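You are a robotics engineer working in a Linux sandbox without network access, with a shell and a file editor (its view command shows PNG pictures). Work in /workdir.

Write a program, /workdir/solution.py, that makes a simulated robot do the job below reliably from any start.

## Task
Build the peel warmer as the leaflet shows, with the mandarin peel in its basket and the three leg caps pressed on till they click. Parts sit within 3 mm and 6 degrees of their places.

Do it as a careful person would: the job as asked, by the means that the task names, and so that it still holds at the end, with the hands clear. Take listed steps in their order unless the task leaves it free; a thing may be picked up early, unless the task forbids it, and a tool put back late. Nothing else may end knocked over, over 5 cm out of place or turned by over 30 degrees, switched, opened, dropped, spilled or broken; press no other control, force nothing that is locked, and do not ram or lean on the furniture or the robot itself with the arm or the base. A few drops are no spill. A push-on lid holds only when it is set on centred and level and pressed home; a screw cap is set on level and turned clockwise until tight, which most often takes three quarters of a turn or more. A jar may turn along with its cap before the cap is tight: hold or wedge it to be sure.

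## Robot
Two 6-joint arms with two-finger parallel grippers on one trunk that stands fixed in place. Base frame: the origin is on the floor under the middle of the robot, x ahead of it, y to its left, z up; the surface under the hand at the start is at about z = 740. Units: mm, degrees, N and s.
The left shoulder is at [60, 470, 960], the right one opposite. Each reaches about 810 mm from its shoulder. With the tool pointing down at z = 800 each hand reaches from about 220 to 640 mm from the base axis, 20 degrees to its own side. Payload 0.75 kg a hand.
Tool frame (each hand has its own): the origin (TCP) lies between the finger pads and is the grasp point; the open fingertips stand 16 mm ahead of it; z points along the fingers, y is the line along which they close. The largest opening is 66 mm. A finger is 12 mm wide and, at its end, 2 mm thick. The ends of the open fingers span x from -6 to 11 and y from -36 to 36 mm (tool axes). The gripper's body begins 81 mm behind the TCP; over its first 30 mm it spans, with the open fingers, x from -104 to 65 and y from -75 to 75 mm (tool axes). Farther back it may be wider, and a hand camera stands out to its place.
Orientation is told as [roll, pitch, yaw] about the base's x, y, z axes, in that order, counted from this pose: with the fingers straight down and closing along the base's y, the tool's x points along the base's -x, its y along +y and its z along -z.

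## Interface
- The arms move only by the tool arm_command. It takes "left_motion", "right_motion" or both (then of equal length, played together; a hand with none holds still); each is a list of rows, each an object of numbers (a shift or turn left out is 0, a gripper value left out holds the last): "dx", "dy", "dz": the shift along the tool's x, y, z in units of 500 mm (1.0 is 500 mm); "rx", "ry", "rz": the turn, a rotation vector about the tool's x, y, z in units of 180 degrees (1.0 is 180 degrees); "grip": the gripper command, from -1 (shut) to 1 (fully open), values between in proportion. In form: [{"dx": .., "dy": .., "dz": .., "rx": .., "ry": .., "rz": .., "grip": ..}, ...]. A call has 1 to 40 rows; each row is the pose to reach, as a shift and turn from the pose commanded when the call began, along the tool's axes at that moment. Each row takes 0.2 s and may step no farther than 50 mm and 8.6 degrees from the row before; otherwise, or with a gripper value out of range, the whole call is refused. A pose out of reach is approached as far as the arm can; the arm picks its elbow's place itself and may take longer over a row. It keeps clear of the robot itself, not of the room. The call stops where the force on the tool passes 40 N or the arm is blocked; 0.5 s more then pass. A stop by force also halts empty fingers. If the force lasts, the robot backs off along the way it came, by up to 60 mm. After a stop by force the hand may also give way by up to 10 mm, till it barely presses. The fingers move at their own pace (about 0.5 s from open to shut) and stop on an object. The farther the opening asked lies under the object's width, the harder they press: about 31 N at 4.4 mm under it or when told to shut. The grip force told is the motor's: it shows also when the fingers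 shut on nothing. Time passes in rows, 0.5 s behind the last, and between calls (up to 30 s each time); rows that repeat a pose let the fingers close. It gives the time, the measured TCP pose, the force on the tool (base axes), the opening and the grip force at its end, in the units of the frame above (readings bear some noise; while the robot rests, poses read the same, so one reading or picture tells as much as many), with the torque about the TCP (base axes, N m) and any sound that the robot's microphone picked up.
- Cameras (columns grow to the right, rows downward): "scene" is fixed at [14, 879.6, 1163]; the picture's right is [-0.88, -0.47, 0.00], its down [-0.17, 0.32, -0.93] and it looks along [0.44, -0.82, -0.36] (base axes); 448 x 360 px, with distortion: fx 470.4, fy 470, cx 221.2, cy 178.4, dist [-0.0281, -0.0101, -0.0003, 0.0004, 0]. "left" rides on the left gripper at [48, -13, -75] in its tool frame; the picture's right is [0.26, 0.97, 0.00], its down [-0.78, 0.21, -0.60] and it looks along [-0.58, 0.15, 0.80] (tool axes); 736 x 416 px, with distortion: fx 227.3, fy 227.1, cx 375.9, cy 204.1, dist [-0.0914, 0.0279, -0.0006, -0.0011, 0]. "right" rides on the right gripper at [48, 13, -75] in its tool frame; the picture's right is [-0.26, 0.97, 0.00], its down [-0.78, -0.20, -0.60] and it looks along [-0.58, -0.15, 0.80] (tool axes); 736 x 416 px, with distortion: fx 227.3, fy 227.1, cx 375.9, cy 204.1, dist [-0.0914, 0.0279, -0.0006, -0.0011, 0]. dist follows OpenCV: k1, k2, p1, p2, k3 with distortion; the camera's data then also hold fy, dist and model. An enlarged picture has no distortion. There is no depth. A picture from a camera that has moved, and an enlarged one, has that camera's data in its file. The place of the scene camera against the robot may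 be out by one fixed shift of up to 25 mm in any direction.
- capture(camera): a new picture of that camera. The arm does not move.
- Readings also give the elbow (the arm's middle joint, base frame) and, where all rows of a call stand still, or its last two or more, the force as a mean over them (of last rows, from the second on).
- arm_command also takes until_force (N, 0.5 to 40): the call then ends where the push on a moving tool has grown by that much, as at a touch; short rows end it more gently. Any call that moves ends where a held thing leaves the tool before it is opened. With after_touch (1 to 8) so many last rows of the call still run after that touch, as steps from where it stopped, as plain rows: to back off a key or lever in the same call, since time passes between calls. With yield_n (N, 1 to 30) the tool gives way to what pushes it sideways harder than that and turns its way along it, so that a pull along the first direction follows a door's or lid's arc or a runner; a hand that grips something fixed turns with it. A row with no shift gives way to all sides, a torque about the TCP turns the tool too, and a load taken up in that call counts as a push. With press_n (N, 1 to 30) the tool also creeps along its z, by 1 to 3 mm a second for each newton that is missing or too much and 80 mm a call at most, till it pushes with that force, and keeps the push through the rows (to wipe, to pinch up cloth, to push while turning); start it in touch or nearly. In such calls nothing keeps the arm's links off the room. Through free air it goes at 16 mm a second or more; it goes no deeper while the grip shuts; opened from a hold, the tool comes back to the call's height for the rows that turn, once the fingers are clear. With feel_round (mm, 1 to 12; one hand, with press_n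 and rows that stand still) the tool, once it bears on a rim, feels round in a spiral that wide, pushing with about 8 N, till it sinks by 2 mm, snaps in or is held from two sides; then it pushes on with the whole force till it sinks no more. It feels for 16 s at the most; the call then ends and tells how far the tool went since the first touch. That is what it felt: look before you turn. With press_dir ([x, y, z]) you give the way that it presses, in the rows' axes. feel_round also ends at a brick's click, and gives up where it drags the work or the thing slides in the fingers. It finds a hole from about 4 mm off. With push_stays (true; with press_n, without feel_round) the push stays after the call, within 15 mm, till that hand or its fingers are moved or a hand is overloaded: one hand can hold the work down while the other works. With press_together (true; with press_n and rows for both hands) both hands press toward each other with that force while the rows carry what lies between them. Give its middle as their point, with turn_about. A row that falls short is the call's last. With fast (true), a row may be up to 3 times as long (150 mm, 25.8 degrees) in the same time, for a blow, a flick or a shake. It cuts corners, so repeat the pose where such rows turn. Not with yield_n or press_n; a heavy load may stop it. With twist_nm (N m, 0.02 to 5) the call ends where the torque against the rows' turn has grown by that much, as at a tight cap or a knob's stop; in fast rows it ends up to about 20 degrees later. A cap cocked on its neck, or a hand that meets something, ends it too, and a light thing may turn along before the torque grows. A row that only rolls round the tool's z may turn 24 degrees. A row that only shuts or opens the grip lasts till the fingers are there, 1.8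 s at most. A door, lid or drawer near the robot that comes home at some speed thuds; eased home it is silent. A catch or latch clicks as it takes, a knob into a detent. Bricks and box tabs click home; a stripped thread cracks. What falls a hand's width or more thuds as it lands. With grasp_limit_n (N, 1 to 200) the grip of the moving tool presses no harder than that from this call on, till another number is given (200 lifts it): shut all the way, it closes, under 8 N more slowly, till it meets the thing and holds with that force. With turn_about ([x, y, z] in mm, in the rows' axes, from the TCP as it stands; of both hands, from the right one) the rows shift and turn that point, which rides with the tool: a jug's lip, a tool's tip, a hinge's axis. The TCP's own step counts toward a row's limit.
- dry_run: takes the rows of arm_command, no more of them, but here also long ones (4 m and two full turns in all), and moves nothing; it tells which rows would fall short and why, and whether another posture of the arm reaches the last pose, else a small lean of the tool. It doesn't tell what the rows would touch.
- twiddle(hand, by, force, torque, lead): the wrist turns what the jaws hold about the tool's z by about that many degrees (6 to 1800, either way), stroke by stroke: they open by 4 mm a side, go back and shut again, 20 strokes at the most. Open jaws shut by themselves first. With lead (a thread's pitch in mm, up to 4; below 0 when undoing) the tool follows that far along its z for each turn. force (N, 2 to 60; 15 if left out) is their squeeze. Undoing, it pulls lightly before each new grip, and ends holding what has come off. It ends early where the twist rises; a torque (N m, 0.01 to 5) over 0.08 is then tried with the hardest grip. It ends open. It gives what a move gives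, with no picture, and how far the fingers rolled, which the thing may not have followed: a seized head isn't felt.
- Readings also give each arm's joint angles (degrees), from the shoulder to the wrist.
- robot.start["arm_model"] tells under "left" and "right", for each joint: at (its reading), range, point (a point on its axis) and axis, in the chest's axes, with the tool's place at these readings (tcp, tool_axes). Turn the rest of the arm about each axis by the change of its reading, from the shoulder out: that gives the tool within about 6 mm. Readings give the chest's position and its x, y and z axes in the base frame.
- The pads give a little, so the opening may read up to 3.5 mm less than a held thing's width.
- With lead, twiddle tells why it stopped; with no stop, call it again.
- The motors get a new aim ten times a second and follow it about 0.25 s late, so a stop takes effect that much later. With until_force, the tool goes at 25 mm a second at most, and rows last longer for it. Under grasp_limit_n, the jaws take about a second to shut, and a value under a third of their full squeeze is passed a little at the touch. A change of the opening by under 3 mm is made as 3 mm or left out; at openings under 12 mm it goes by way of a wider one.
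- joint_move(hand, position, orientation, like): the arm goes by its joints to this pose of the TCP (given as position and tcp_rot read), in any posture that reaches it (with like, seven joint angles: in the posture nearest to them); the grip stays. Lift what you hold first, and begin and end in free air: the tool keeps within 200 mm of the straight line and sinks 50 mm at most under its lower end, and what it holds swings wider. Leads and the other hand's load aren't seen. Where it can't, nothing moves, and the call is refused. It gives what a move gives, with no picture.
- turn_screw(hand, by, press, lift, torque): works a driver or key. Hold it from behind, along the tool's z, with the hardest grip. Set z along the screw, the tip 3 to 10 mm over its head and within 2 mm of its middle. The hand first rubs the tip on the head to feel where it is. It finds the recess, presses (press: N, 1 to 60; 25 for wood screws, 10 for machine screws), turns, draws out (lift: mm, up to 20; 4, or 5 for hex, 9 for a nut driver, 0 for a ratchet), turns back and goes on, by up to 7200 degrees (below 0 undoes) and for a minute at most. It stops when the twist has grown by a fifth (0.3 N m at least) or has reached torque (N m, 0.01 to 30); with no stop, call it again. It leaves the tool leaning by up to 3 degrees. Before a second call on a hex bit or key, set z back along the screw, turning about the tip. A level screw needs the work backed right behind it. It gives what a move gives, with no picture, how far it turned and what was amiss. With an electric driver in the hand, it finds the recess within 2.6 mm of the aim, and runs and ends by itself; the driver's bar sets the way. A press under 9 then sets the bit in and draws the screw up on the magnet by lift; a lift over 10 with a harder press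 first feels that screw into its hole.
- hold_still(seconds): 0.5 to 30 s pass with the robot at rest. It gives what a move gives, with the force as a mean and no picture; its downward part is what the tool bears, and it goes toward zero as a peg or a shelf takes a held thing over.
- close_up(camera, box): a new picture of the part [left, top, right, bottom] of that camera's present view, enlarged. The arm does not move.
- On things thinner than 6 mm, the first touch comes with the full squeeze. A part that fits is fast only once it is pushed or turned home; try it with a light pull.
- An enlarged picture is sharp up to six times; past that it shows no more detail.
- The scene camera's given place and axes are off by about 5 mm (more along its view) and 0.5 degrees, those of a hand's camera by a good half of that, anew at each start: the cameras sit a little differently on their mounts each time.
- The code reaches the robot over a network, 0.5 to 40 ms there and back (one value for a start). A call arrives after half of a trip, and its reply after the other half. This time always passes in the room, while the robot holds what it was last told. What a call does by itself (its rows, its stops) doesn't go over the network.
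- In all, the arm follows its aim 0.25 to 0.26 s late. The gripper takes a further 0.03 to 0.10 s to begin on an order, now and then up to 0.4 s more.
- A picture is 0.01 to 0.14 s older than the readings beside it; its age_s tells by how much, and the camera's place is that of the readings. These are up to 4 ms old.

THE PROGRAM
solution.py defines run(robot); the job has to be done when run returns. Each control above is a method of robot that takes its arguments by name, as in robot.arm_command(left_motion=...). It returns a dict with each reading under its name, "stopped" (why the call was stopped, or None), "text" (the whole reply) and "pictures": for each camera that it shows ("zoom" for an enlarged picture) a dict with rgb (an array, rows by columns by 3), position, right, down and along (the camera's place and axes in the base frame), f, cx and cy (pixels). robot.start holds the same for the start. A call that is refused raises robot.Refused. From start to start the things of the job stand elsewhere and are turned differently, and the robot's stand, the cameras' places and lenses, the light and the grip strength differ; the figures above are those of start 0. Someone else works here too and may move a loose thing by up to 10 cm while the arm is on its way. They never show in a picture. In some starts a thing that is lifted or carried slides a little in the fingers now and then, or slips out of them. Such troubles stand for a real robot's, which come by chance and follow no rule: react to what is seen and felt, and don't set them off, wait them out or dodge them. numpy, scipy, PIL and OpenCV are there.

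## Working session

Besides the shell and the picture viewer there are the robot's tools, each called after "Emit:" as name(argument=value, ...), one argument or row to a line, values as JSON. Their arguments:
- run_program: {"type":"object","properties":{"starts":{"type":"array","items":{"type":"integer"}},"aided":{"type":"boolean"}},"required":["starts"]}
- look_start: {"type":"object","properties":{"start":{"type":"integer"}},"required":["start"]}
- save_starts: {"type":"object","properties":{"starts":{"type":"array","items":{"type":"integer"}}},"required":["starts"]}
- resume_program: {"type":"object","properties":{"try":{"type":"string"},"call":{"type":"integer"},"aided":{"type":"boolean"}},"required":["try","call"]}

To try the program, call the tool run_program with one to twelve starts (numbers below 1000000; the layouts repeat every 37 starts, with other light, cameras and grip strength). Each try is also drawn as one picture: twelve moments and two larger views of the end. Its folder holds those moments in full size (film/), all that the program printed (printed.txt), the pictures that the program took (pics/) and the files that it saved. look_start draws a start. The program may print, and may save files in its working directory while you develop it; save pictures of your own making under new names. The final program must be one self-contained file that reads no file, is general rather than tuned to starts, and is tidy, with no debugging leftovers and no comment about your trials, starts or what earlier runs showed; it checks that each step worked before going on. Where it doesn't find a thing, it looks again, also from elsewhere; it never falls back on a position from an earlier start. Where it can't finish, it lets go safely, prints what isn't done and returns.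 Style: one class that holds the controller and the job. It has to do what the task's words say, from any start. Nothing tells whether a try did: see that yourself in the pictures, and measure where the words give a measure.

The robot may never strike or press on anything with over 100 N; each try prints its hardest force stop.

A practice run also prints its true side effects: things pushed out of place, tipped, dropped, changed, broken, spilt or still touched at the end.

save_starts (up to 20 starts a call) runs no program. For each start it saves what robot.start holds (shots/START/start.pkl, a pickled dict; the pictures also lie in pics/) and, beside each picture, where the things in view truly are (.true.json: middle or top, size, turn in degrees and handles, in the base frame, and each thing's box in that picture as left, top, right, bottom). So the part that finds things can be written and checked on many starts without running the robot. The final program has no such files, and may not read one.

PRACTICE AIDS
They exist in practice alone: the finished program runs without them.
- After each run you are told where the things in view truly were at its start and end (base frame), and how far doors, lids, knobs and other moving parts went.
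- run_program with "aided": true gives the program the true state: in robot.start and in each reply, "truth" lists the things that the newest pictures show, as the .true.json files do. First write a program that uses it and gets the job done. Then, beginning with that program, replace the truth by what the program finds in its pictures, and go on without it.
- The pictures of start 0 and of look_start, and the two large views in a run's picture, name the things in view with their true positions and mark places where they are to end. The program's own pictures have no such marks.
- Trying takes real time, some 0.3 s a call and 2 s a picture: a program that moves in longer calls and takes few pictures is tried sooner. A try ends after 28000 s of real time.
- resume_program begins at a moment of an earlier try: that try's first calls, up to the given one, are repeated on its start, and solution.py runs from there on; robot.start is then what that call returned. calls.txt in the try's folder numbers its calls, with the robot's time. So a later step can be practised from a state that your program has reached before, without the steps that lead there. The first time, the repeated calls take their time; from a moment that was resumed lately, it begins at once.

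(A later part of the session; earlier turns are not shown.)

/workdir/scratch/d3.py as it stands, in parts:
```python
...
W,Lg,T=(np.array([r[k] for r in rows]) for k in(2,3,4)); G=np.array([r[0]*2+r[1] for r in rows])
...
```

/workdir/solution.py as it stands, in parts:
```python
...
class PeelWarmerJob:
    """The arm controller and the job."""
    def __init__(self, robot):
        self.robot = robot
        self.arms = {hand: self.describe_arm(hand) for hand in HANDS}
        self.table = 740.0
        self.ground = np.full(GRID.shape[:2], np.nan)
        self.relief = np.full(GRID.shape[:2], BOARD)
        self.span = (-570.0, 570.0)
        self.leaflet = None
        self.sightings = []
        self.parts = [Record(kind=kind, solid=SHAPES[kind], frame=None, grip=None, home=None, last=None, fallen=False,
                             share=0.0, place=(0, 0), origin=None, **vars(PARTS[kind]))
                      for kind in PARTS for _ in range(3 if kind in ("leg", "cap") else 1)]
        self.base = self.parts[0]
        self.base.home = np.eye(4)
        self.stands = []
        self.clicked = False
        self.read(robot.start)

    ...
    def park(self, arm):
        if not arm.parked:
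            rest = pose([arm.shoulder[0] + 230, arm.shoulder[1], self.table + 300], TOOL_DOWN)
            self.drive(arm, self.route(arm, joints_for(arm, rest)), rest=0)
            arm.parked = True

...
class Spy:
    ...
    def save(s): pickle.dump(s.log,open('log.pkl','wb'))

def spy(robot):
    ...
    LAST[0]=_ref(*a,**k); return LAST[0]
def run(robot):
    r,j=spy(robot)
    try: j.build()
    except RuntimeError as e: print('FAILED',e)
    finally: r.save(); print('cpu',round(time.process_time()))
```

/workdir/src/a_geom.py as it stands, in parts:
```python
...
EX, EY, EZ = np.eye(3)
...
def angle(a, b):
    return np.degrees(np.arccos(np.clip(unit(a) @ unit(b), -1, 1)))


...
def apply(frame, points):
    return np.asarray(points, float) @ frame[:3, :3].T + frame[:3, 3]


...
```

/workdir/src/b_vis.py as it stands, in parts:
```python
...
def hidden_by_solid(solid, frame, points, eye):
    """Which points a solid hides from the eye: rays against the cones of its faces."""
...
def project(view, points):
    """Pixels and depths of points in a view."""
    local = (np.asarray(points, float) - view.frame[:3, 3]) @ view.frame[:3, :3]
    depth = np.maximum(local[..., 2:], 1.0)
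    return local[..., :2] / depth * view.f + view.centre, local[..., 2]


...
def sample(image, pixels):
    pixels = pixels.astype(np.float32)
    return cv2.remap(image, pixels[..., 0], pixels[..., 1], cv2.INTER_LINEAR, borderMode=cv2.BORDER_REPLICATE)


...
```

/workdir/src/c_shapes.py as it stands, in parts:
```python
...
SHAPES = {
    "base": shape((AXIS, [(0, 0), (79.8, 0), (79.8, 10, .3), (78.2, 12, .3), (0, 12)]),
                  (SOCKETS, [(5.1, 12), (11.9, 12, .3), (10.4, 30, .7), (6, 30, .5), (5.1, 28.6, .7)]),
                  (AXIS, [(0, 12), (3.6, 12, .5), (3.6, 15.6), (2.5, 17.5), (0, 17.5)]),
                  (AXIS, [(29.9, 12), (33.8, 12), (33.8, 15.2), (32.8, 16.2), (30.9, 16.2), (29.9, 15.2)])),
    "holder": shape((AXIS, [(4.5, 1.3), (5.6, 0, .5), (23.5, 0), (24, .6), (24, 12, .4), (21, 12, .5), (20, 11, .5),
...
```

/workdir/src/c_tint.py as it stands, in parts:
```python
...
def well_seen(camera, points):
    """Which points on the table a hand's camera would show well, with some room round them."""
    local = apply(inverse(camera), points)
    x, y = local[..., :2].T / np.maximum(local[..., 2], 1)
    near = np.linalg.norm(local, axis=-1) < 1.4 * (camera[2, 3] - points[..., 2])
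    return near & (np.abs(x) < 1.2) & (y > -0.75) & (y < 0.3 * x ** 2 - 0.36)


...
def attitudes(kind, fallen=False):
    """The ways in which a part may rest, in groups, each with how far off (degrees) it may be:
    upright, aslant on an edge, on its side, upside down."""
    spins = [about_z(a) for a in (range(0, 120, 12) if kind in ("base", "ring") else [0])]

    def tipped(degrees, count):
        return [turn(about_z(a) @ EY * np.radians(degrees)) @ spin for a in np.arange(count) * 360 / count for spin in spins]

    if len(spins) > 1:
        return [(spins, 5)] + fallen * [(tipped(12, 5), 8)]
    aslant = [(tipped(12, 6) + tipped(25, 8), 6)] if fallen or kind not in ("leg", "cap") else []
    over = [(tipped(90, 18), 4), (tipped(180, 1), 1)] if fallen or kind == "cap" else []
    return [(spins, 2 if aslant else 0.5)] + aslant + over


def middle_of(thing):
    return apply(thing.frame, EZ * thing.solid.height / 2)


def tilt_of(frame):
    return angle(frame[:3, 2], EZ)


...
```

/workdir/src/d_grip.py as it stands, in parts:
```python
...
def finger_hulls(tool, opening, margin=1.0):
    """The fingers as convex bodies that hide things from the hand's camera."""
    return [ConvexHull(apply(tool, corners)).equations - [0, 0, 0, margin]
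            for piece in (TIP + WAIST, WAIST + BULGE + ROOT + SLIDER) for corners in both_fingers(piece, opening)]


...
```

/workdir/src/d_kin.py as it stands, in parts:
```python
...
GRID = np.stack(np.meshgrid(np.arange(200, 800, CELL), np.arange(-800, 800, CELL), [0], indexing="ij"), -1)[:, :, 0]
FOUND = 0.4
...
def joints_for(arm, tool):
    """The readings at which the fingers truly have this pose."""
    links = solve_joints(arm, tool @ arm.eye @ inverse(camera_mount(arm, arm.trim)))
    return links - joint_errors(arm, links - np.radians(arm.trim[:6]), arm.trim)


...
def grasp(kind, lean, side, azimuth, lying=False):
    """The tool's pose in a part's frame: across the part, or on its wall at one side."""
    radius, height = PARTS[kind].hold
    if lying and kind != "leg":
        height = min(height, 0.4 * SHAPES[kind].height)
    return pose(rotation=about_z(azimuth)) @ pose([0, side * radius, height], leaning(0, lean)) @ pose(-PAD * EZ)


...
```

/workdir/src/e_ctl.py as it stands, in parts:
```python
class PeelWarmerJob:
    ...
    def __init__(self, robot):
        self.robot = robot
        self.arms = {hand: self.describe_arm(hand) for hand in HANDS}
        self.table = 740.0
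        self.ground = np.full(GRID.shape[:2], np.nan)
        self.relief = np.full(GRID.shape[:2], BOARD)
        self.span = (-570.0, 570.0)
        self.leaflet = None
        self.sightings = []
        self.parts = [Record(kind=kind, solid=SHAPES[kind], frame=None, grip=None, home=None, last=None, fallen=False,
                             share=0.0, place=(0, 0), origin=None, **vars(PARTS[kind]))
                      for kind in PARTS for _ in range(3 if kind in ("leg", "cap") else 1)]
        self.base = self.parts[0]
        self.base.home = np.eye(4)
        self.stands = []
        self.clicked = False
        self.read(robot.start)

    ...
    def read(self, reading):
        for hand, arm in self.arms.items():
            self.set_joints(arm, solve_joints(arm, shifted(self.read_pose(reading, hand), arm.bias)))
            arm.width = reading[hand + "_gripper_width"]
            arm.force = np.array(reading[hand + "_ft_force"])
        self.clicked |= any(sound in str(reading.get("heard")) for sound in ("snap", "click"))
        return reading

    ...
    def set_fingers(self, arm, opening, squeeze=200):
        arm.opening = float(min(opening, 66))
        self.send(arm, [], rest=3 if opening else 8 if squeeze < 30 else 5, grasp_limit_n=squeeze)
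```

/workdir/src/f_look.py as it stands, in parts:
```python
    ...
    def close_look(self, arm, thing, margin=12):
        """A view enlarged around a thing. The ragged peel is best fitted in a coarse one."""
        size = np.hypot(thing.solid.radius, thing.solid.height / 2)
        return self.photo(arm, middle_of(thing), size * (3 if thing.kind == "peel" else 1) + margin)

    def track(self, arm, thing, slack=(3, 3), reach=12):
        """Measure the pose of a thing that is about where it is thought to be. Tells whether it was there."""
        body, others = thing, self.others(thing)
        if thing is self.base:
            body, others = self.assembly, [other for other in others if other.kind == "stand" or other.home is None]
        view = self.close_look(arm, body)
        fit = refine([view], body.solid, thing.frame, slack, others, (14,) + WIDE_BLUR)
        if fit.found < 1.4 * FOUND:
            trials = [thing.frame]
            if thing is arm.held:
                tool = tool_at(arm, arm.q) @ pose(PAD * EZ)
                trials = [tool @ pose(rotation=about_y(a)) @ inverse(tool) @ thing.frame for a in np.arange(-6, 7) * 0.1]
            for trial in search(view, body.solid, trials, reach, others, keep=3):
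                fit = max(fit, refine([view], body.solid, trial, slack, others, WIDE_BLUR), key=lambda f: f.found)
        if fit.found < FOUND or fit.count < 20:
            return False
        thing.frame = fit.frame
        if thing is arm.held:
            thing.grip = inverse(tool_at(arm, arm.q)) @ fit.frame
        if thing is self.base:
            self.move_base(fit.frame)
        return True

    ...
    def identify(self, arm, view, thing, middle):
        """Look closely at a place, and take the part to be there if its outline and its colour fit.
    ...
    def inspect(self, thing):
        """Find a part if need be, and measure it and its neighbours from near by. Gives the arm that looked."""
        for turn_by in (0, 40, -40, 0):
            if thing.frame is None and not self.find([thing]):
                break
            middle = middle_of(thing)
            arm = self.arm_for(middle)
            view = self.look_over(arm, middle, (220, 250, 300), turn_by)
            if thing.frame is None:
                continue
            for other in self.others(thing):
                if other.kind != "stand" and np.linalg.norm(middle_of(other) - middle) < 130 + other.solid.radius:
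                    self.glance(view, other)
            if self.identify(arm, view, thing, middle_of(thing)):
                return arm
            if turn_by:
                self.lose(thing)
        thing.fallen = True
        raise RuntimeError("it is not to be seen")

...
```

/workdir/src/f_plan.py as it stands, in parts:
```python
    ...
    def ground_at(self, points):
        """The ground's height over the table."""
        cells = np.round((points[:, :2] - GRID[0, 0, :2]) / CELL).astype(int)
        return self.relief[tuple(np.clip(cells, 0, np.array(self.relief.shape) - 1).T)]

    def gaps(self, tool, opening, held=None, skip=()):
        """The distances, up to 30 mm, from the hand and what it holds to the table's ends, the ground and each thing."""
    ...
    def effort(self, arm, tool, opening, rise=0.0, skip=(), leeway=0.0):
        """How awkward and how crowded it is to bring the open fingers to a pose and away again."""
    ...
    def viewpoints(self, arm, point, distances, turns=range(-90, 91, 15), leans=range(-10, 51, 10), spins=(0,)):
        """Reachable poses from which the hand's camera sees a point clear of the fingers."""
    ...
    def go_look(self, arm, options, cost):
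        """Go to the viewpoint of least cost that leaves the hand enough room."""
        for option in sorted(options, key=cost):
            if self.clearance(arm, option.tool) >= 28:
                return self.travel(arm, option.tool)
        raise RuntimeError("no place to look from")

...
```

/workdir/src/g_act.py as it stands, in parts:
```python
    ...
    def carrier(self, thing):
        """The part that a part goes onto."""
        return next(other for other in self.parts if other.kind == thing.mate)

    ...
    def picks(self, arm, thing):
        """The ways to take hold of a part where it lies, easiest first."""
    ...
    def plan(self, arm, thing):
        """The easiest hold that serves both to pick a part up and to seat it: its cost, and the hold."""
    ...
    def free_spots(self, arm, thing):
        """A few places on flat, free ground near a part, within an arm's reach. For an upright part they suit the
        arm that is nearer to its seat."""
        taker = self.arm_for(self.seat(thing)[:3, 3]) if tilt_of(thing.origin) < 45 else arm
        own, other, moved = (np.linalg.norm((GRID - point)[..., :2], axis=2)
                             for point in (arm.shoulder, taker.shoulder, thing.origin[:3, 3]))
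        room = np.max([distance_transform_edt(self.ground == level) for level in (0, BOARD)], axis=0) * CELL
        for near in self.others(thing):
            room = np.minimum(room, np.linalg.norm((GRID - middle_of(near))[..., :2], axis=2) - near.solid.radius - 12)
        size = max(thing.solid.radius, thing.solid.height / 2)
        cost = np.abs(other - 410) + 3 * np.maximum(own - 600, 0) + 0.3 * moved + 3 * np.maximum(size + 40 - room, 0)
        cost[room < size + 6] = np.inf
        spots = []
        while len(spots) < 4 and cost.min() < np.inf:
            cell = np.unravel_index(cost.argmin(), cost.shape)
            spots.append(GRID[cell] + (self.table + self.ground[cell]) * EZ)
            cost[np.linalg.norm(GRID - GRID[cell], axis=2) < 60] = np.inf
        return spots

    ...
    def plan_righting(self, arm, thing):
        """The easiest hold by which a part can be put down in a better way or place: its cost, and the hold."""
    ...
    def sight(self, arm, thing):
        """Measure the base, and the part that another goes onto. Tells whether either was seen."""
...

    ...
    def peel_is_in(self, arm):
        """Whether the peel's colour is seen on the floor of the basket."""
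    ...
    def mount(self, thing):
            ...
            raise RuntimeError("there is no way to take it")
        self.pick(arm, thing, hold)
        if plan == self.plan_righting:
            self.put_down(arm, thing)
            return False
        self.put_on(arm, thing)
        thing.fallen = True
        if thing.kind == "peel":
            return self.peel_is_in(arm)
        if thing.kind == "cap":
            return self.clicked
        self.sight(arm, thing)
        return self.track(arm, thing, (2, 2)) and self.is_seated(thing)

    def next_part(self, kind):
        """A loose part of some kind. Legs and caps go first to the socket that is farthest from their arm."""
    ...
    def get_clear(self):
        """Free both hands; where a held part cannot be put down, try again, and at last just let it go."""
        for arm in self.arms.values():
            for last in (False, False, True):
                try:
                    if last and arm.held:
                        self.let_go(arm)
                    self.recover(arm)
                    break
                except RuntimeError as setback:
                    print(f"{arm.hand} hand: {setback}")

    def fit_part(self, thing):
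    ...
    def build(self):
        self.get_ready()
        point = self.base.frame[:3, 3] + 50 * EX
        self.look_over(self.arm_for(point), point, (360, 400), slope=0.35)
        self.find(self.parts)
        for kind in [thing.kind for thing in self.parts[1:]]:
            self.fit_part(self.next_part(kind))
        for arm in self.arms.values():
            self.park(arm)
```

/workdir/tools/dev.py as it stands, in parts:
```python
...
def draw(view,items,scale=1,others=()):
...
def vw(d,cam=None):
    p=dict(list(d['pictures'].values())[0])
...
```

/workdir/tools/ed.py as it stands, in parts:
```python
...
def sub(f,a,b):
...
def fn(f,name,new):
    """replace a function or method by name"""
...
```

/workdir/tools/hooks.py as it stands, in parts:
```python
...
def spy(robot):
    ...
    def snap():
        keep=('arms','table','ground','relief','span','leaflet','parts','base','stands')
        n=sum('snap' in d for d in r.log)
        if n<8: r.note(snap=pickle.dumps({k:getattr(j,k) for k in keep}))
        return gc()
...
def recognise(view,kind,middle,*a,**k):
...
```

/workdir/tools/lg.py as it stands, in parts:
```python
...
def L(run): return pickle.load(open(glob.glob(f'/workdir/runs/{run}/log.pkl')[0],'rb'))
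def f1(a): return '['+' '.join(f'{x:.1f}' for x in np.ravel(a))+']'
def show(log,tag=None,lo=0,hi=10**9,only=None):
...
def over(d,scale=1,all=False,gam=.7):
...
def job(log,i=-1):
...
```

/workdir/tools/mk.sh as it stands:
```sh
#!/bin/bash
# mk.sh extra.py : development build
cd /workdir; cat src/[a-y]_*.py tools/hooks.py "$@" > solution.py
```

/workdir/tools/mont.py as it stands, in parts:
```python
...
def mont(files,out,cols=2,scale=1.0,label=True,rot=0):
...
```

```bash
cd /workdir; cat > scratch/s1.py <<'E'
exec(open('/workdir/tools/lg.py').read())
log=L('027_start7'); j=job(log,0)
t=[t for t in j.parts if t.kind=='cap' and t.frame is not None and t.frame[0,3]<340][0]
print(f1(t.frame[:3,3]),f1(t.frame[:3,2]),j.table,j.span,[(x,j.ground_at(np.array([[x,-387,0.]]))) for x in (290,310,330,350)])
for a in j.arms.values():
    P=j.picks(a,t); print(a.hand,[(o.lean,o.azimuth,round(o.cost,1)) for o in P][:8])
a=j.arms['right']
for az in (0,180):
  for lean in (-120,-105,-90,-75,-60,60,75,90,105,120):
    tool=t.frame@grasp('cap',lean,0,az,True)
    if tool[2,2]<-.4: print(az,lean,np.degrees(joints_for(a,tool)).round(),j.gaps(tool,32)[:5].round(1), j.effort(a,tool,32,30))
g=np.where(np.isnan(j.ground),j.relief*6,np.where(j.ground>0,255,120)).astype(np.uint8)[::-1,::-1]
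idx=[i for i,d in enumerate(log) if d['call']=='capture' and 'survey' in d['stack']]
P=np.array([276,-66,753.])
for i in idx[:22]:
    d=log[i]; print(i,d['tag'],d['stack'],well_seen(d['cam'],P),project(vw(d),P))
for i,d in enumerate(log):
    if 'rec' in d and d['rec'][0]=='cap' and np.linalg.norm(d['rec'][1][:2]-P[:2])<50: show(log,None,i,i)
mont([np.dstack([g]*3)],'/workdir/scratch/o.png',1)
E
python3 scratch/s1.py
```

```text
[329.1 -392.1 749.2] [-0.2 1.0 0.0] 744.0108594890653 (np.float64(-634.0), np.float64(754.0)) [(290, array([0.])), (310, array([0.])), (330, array([0.])), (350, array([0.]))]
left []
right []
0 60 [ 37.  38. 118. -41.  45. -32.] [30.  -1.4 30.  23.1  7.2] inf
0 75 [ 28.  32. 122. -28.  33. -51.] [30.  -0.6 30.  30.   7.2] inf
0 90 [ 18.  30. 124.   0.  26. -86.] [30.   0.3 30.  30.   7.4] inf
0 105 [   7.   31.  124.   31.   31. -125.] [30.  -0.8 30.   7.2] inf
0 120 [  -3.   37.  122.   46.   42. -147.] [30.  -1.5 30.   7.2] inf
180 -120 [ -5.  38. 122.  46.  43.  31.] [30.  -1.5 30.   7.2] inf
180 -105 [  5.  32. 124.  32.  31.  53.] [30.  -0.8 30.   7.2] inf
180 -90 [ 16.  30. 125.   2.  26.  91.] [30.   0.3 30.   7.4] inf
180 -75 [ 27.  32. 123. -27.  32. 127.] [30.  -0.6 30.  30.   7.2] inf
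180 -60 [ 36.  37. 119. -41.  44. 147.] [30.  -1.4 30.  24.4  7.2] inf
48  ['survey'] False (array([158.  , -41.39]), array(230.64))
64  ['find', 'survey'] False (array([ 76.8 , -42.99]), array(238.5))
77  ['find', 'survey'] True (array([545.92,  69.07]), array(283.69))
86  ['find', 'survey'] False (array([ 657.94, -186.68]), array(204.73))
92  ['find', 'survey'] False (array([-125.56, -181.04]), array(199.95))
100  ['find', 'survey'] False (array([ 23.22, 119.97]), array(290.52))
107  ['find', 'survey'] False (array([ 913.85, -517.42]), array(124.5))
111  ['find', 'survey'] False (array([ -92.76, -230.73]), array(173.58))
114  ['find', 'survey'] False (array([691.77, 182.13]), array(321.17))
116  ['find', 'survey'] True (array([582.2 ,  69.21]), array(290.41))
120  ['find', 'survey'] False (array([ -819.85, -1074.06]), array(67.3))
122  ['find', 'survey'] False (array([-22.51,  86.92]), array(278.19))
125  ['find', 'survey'] False (array([ 1412.67, -1493.8 ]), array(50.08))
127  ['find', 'survey'] False (array([606.19, 113.06]), array(321.19))
130  ['find', 'survey'] False (array([ 753.63, -179.  ]), array(187.35))
133 holder ['inspect', 'survey'] False (array([143.63, 132.19]), array(266.49))
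176 tealight ['inspect', 'survey'] False (array([190.02, 158.58]), array(391.55))
225 chimney ['inspect', 'survey'] False (array([15.17, 63.41]), array(303.87))
274 leg2 ['inspect', 'survey'] False (array([76.56, 38.6 ]), array(226.14))
420 leg1 ['inspect', 'survey'] False (array([-101.53, -127.71]), array(154.87))
486 leg0 ['inspect', 'survey'] False (array([-530.75, -531.75]), array(84.36))
575 ring ['inspect', 'survey'] False (array([-1358.56,  -801.03]), array(56.91))
83 0 close find/survey rec cap [274.2 -63.1 747.4] tilt0 f0.34
117 0 close find/survey rec cap [281.9 -63.6 755.5] tilt91 f0.33
128 0 close find/survey rec cap [272.6 -79.1 759.2] tilt91 f0.30
```

View /workdir/scratch/o.png

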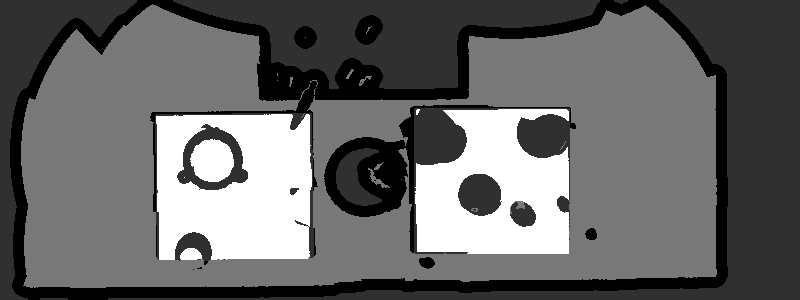

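```bash
cd /workdir; cat > scratch/s1.py <<'E'
exec(open('/workdir/tools/lg.py').read())
log=L('027_start7')
ims=[over(log[i]) for i in (83,117,128)]
log=L('027_start23')
print(open('runs/027_start23/printed.txt').read())
idx=[i for i,d in enumerate(log) if d['tag']=='peel' and ('track' in d or 'rec' in d) and d['stack'][0] in('pick','inspect') and 'find' not in d['stack']]
for i in idx[:14]: show(log,None,i,i)
k=[i for i,d in enumerate(log) if 'peel_is_in' in d['stack'] and d['call']=='close_up'][0]
show(log,None,k-9,k)
ims+=[over(log[i]) for i in idx[1:3]]+[over(log[k],all=True)]
mont(ims,'/workdir/scratch/o.png',2)
E
python3 scratch/s1.py
```

```text
leg cap: not seated yet
mandarin peel: it is not where it was
mandarin peel: it is not where it was
mandarin peel: not seated yet
mandarin peel: it is not to be seen
mandarin peel: it is not to be seen
mandarin peel: it is not to be seen
mandarin peel: it is not to be seen
mandarin peel: it is not to be seen
mandarin peel: it is not to be seen
FAILED the mandarin peel could not be fitted
cpu 108

933 0 close inspect rec peel [529.7 -185.6 752.7] tilt7 f0.60
936 0 close pick/grip_at/track peel True [532.1 -187.4 749.0] ax[-6.3 -1.1] f0.46 n121
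938 0 close pick/grip_at/track peel False [532.1 -187.4 749.0] ax[-6.3 -1.1] f0.39 n127
945 0 close inspect rec peel [529.4 -185.6 753.0] tilt7 f0.59
948 0 close pick/grip_at/track peel True [532.2 -187.3 749.2] ax[-6.4 -1.4] f0.40 n125
950 0 close pick/grip_at/track peel False [532.2 -187.3 749.2] ax[-6.4 -1.4] f0.37 n128
957 0 close inspect rec peel [528.6 -185.6 751.9] tilt0 f0.57
960 0 close pick/grip_at/track peel True [530.8 -187.1 748.6] ax[0.1 0.2] f0.47 n119
962 0 close pick/grip_at/track peel True [530.6 -187.0 747.6] ax[0.2 0.4] f0.45 n128
971 0 close pick/track peel True [529.7 -187.1 780.7] ax[0.3 0.5] f0.38 n125 grip[7.4 -0.3 21.6] gax[-36.5 0.4 -44.2]
1018 0 close inspect/survey rec peel [580.3 -46.0 874.7] tilt90 f0.32
1006 1110 arm_c put_on/lower/steer miss[0.6 0.7 -0.1] tz879.4 F[-3.4 -1.7 0.9]
1007 1111 arm_c put_on/lower/steer miss[1.3 0.9 2.7] tz876.3 F[2.3 2.3 2.8]
1008 1112 arm_c put_on/lower/steer miss[-2.1 -1.9 -3.5] tz876.0 F[-9.3 -8.0 -0.3]
1009 1112 arm_c put_on/let_go at[587.9 -36.4 885.9] w35.3 F[-6.3 -5.0 -0.1]
1010 1114 arm_c put_on/let_go at[588.0 -36.1 885.3] w41.3 F[-10.8 -7.8 -0.2]
1011 1114 arm_c put_on/let_go/steer miss[-0.5 -1.1 -4.2] tz889.3 F[-8.4 -7.3 -1.9]
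1012 1117 arm_c put_on/let_go/slide at[561.4 -58.4 933.1] w41.3 F[12.4 8.8 -0.7]
1013 1119 arm_c peel_is_in at[561.3 -58.5 933.5] w0.0 F[8.4 6.7 -1.9]
1014 1121 arm_c peel_is_in/travel at[515.6 -95.1 1017.4] w0.0 F[10.6 8.2 1.1]
1015 0 close peel_is_in
```

View /workdir/scratch/o.png

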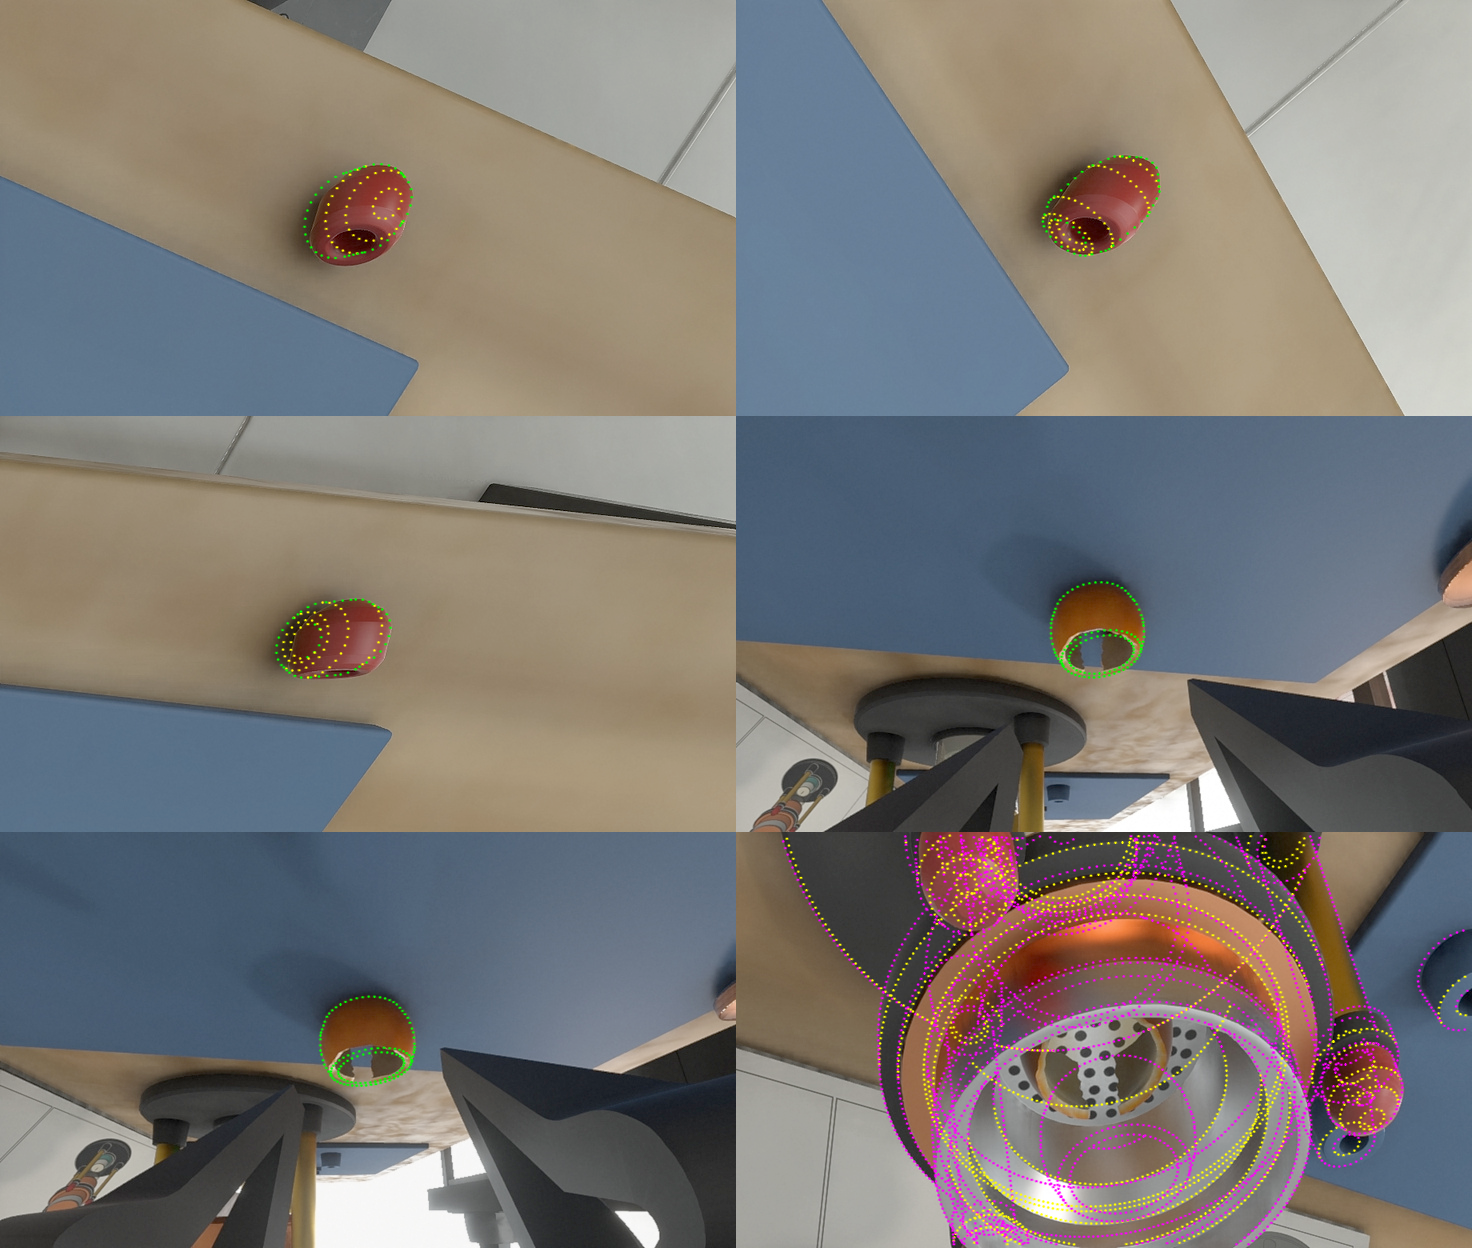

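```bash
cd /workdir; cat > scratch/s2.py <<'E'
exec(open('/workdir/tools/lg.py').read())
ims=[]
for run in sorted(glob.glob('runs/02[3-9]_*')+glob.glob('runs/03*')):
    try: log=L(run[5:])
    except: continue
    full=[d for d in log if 'peel_is_in' in d['stack'] and d['call']=='close_up']
    if not full: continue
    empty=[d for d in log if d['tag']=='basket' and d.get('track',[0])[0]=='basket' and not d['track'][6]][-1:]
    for name,ds in (('full',full[:1]),('empty',empty)):
      for d in ds:
        v=vw(d); T=[T for k,T in d['things'] if k=='basket'][0]
        P=apply(T,[(x,y,z) for x,y in product(range(-26,27,2),repeat=2) for z in (4,12,20) if np.hypot(x,y)<26])
        vis=~hidden_by_solid(SHAPES['basket'],T,P,v.frame[:3,3])
        if vis.sum()<5: print(run,name,'none'); continue
        r,g,b=sample(v.smooth,project(v,P[vis])[0][None])[0].T
        w=np.log((r+10)/(b+10))
        rim=apply(T,[(41.6*np.cos(a),41.6*np.sin(a),49) for a in np.arange(0,6.28,.1)]); R,G,B=sample(v.smooth,project(v,rim)[0][None])[0].T; w0=np.median(np.log((R+10)/(B+10)))
        print(run[5:],name,'vis %.2f'%vis.mean(),'ang %.0f'%angle(v.frame[:3,3]-T[:3,3],EZ),'rim %.2f'%w0,np.percentile(w-w0,[10,50,75,90,97]))
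        c=project(v,T[:3,3]+35*EZ)[0]; s=v.f/np.linalg.norm(T[:3,3]+35*EZ-v.frame[:3,3])*50
        ims.append(cv2.resize(cv2.getRectSubPix(v.rgb,(int(2*s),int(2*s)),tuple(map(float,c))),(200,200)))
mont(ims,'/workdir/scratch/o.png',6)
E
python3 scratch/s2.py
```

```text
023_start1 full vis 0.74 ang 38 rim -0.00 [0.08 0.41 0.72 1.07 1.28]
023_start1 empty vis 0.28 ang 48 rim 0.01 [-0.06 -0.04 -0.03 -0.01  0.02]
023_start22 full vis 0.94 ang 28 rim 0.00 [0.02 0.35 0.6  1.03 1.37]
023_start22 empty vis 0.75 ang 38 rim 0.00 [-0.02 -0.    0.    0.01  0.02]
023_start3 full vis 0.93 ang 28 rim -0.04 [0.03 0.39 0.67 1.15 1.39]
023_start3 empty vis 0.68 ang 38 rim -0.04 [-0.05 -0.02 -0.01 -0.01  0.01]
023_start9 full vis 0.94 ang 28 rim 0.04 [0.08 0.45 0.78 1.24 1.57]
023_start9 empty vis 0.68 ang 40 rim 0.05 [-0.03 -0.01 -0.    0.01  0.03]
024_start5 full vis 0.75 ang 37 rim 0.04 [0.04 0.47 0.71 1.18 1.45]
024_start5 empty vis 0.34 ang 47 rim 0.06 [-0.05 -0.02 -0.02 -0.01  0.01]
025_start2 full vis 0.93 ang 29 rim 0.03 [0.02 0.32 0.54 0.87 1.24]
025_start2 empty vis 0.75 ang 38 rim 0.04 [-0.02 -0.01 -0.    0.01  0.02]
026_start17 full vis 0.93 ang 29 rim -0.03 [0.02 0.33 0.56 0.96 1.3 ]
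026_start17 empty vis 0.80 ang 38 rim 0.00 [-0.06 -0.04 -0.03 -0.03 -0.02]
027_start23 full vis 0.72 ang 38 rim -0.01 [-0.    0.18  0.4   0.56  0.93]
027_start23 empty vis 0.33 ang 45 rim 0.02 [-0.04 -0.03 -0.03 -0.02 -0.02]
027_start29 full vis 0.94 ang 28 rim -0.07 [0.01 0.23 0.49 0.82 1.13]
027_start29 empty vis 0.93 ang 30 rim -0.07 [-0.04 -0.01 -0.    0.    0.01]
027_start30 full vis 0.73 ang 38 rim -0.04 [0.01 0.46 0.68 1.36 1.72]
027_start30 empty vis 0.38 ang 47 rim -0.03 [-0.05 -0.03 -0.02 -0.01 -0.  ]
```

View /workdir/scratch/o.png

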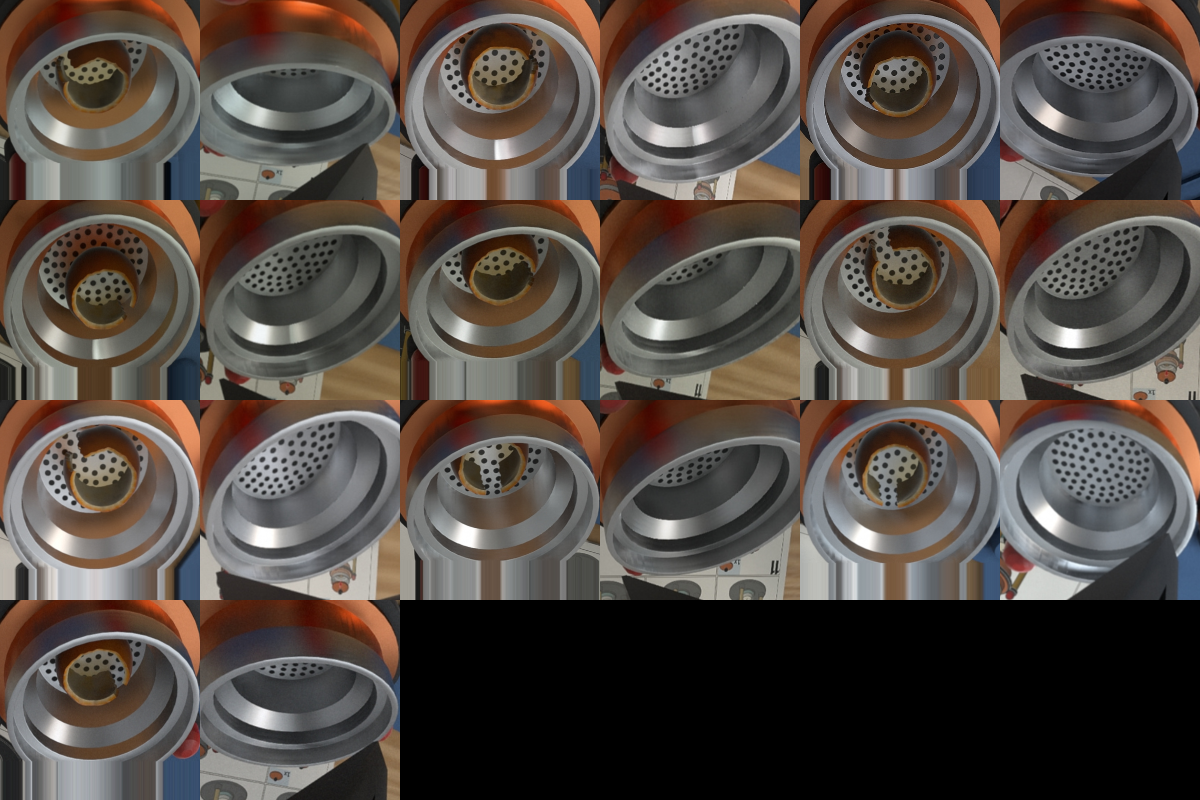

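```bash
cd /workdir; cat tools/ed.py; cat > scratch/e1.py <<'E'
exec(open('/workdir/tools/ed.py').read())
fn('g_act','peel_is_in','''    def peel_is_in(self, arm, peel):
        """Whether a warm colour is seen at the bottom of the grey basket."""
        basket = self.carrier(peel)
        self.set_fingers(arm, 0)
        self.go_look(arm, self.viewpoints(arm, middle_of(basket), (200, 240, 280)), lambda o: o.strain + 30 * o.sight[2])
        self.sight(arm, peel)
        view = self.close_look(arm, basket)
        steps = range(-24, 25, 3)
        places = apply(basket.frame, [(x, y, z) for x, y, z in product(steps, steps, (4, 12, 20)) if np.hypot(x, y) < 25])
        places = places[~hidden_by_solid(basket.solid, basket.frame, places, view.frame[:3, 3])]
        red, _, blue = sample(view.tone, project(view, places)[0][None])[0].T
        return np.ptp(np.percentile(red - blue, [10, 88])) > 0.18
''')
sub('g_act','return self.peel_is_in(arm)','return self.peel_is_in(arm, thing)')
sub('f_look','if fit.found < FOUND or fit.count < 20:','if fit.found < FOUND * (0.7 if thing.kind == "peel" else 1) or fit.count < 20:')
sub('c_tint','''    return [(spins, 2 if aslant else 0.5)] + aslant + over
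''','''    facets = [(tipped(143, 12) + tipped(117, 15), 5)] if kind == "cap" else []
    return [(spins, 2 if aslant else 0.5)] + aslant + over + facets
''')
sub('c_tint','upright, aslant on an edge, on its side, upside down."""','upright, aslant on an edge, on its side, upside down, on a facet of its dome."""')
sub('f_plan','''        """The ground's height over the table."""''','''        """The ground's height over the table, less the dip that the last inspected part has shown."""''')
sub('f_plan','''np.array(self.relief.shape) - 1).T)]''','''np.array(self.relief.shape) - 1).T)] - self.dip''')
sub('e_ctl','''        self.span = (-570.0, 570.0)
''','''        self.dip = 0.0
        self.span = (-570.0, 570.0)
''')
sub('f_look','''            if self.identify(arm, view, thing, middle_of(thing)):
                return arm
''','''            if self.identify(arm, view, thing, middle_of(thing)):
                hull = apply(thing.frame, thing.solid.hull)
                self.dip = np.clip(self.dip + (self.table + self.ground_at(hull) - hull[:, 2]).max(), 0, 6)
                return arm
''')
sub('g_act','spots.append(GRID[cell] + (self.table + self.ground[cell]) * EZ)','spots.append(GRID[cell] + (self.table + self.ground[cell] - self.dip) * EZ)')
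E
python3 scratch/e1.py; sed -i "s/keep=('arms','table',/keep=('arms','dip','table',/" tools/hooks.py
cat > scratch/s1.py <<'E'
exec(open('/workdir/tools/lg.py').read())
log=L('027_start7'); j=job(log,0); j.dip=3.8
t=[t for t in j.parts if t.kind=='cap' and t.frame is not None and t.frame[0,3]<340][0]
t.origin=t.frame
a=j.arms['right']; print(j.plan_righting(a,t)[0])
ims=[]
for i in (83,117,128):
    d=log[i]; v=vw(d); v.fingers=finger_hulls(d['tool'],d['op'])
    f=recognise(v,'cap',d['rec'][1],14); print(f.found,tilt_of(f.frame),f.frame[:3,3]); ims.append(draw(v,[(SHAPES['cap'],f.frame)])[100:300,250:500])
t.frame=t.origin=f.frame; j.dip=2
for a in j.arms.values(): print(a.hand,j.plan(a,t)[0],j.plan_righting(a,t)[0],len(j.picks(a,t)))
mont(ims,'/workdir/scratch/o.png',3)
E
python3 scratch/s1.py
```

```text
import os; os.chdir('/workdir')
def sub(f,a,b):
    f='src/'+f if '/' not in f else f
    s=open(f).read(); assert s.count(a)==1,(f,a,s.count(a)); open(f,'w').write(s.replace(a,b))
def fn(f,name,new):
    """replace a function or method by name"""
    import re
    f='src/'+f; s=open(f).read(); m=list(re.finditer(r'^( *)(@staticmethod\n *)?def '+name+r'\(',s,re.M)); assert len(m)==1,(f,name,len(m)); m=m[0]
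    ind=len(m.group(1)); lines=s[m.end():].split('\n'); n=1
    while n<len(lines) and (not lines[n].strip() or len(lines[n])-len(lines[n].lstrip())>ind): n+=1
    while not lines[n-1].strip(): n-=1
    end=m.end()+len('\n'.join(lines[:n]))
    open(f,'w').write(s[:m.start()]+new.strip('\n')+s[end:] if new.strip() else s[:m.start()].rstrip('\n')+s[end:])
inf
0.3414851288543238 0.014631859379064322 [274.4  -63.33 747.78]
0.3418465050382517 91.02589342116205 [281.89 -63.57 755.47]
0.286458256109677 90.8687430113918 [272.59 -78.73 758.79]
left 13.178461953413626 34.00903668700856 16
right 12.298718317022056 33.02488425624929 36Traceback (most recent call last):
  File "/workdir/scratch/e1.py", line 2, in <module>
    fn('g_act','peel_is_in','''    def peel_is_in(self, arm, peel):
    ~~^^^^^^^^^^^^^^^^^^^^^^^^^^^^^^^^^^^^^^^^^^^^^^^^^^^^^^^^^^^^^
            """Whether a warm colour is seen at the bottom of the grey basket."""
            ^^^^^^^^^^^^^^^^^^^^^^^^^^^^^^^^^^^^^^^^^^^^^^^^^^^^^^^^^^^^^^^^^^^^^
    ...<9 lines>...
            return np.ptp(np.percentile(red - blue, [10, 88])) > 0.18
            ^^^^^^^^^^^^^^^^^^^^^^^^^^^^^^^^^^^^^^^^^^^^^^^^^^^^^^^^^
    ''')
    ^^^^
  File "<string>", line 8, in fn
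FileNotFoundError: [Errno 2] No such file or directory: 'src/g_act'
```

```bash
cd /workdir; sed -i "s|f='src/'+f if '/' not in f else f|f=('src/'+f+'.py').replace('.py.py','.py') if '/' not in f else f|; s|f='src/'+f; s=open|f=('src/'+f+'.py').replace('.py.py','.py'); s=open|" tools/ed.py; python3 scratch/e1.py; python3 scratch/s1.py
```

```text
33.9429950645168
0.6569856678323411 116.26779434362751 [281.67 -61.72 758.57]
0.5575347728754935 115.71433828417237 [280.23 -61.74 758.04]
0.3809880260802589 116.65940766115723 [279.26 -66.62 760.97]
left inf 33.66091991887871 25
right inf 33.00398203396738 37
```

View /workdir/scratch/o.png

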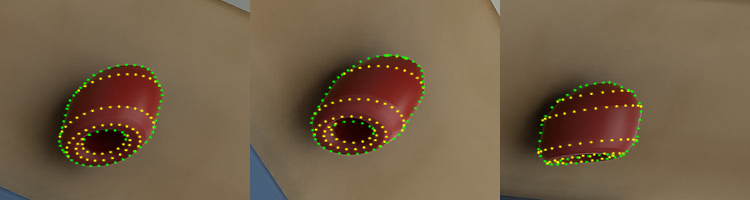

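```bash
cd /workdir; cat > scratch/e1.py <<'E'
exec(open('/workdir/tools/ed.py').read())
sub('e_ctl','''        self.robot = robot
''','''        self.robot = robot
        self.setbacks = (RuntimeError, ValueError, cv2.error, robot.Refused)
''')
s=open('src/g_act.py').read().replace('except RuntimeError as setback','except self.setbacks as setback'); open('src/g_act.py','w').write(s)
sub('g_act','''            self.fit_part(self.next_part(kind))
        for arm in self.arms.values():
            self.park(arm)
''','''            self.fit_part(self.next_part(kind))

    def run(self):
        try:
            self.build()
        except self.setbacks as setback:
            print(f"Giving up: {setback}")
            self.get_clear()
        for arm in self.arms.values():
            try:
                self.park(arm)
            except self.setbacks as setback:
                print(f"{arm.hand} hand: {setback}")
        missing = [thing.name for thing in self.parts if thing.home is None]
        print("Not fitted: " + ", ".join(missing) if missing else "The peel warmer is built.")
''')
open('src/h_run.py','w').write('''

def run(robot):
    PeelWarmerJob(robot).run()
''')
E
python3 scratch/e1.py; cat > scratch/x7.py <<'E'

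def run(robot):
    r,j=spy(robot); j.setbacks=(RuntimeError,)
    try: j.run()
    finally: r.save(); print('cpu',round(time.process_time()))
E
tools/mk.sh scratch/x7.py; python3 -c "import ast;ast.parse(open('solution.py').read())"; df -h . | tail -1; du -sh runs
```

```text
/dev/vda        252G  5.7G   76G   7% /
4.1G	runs
```

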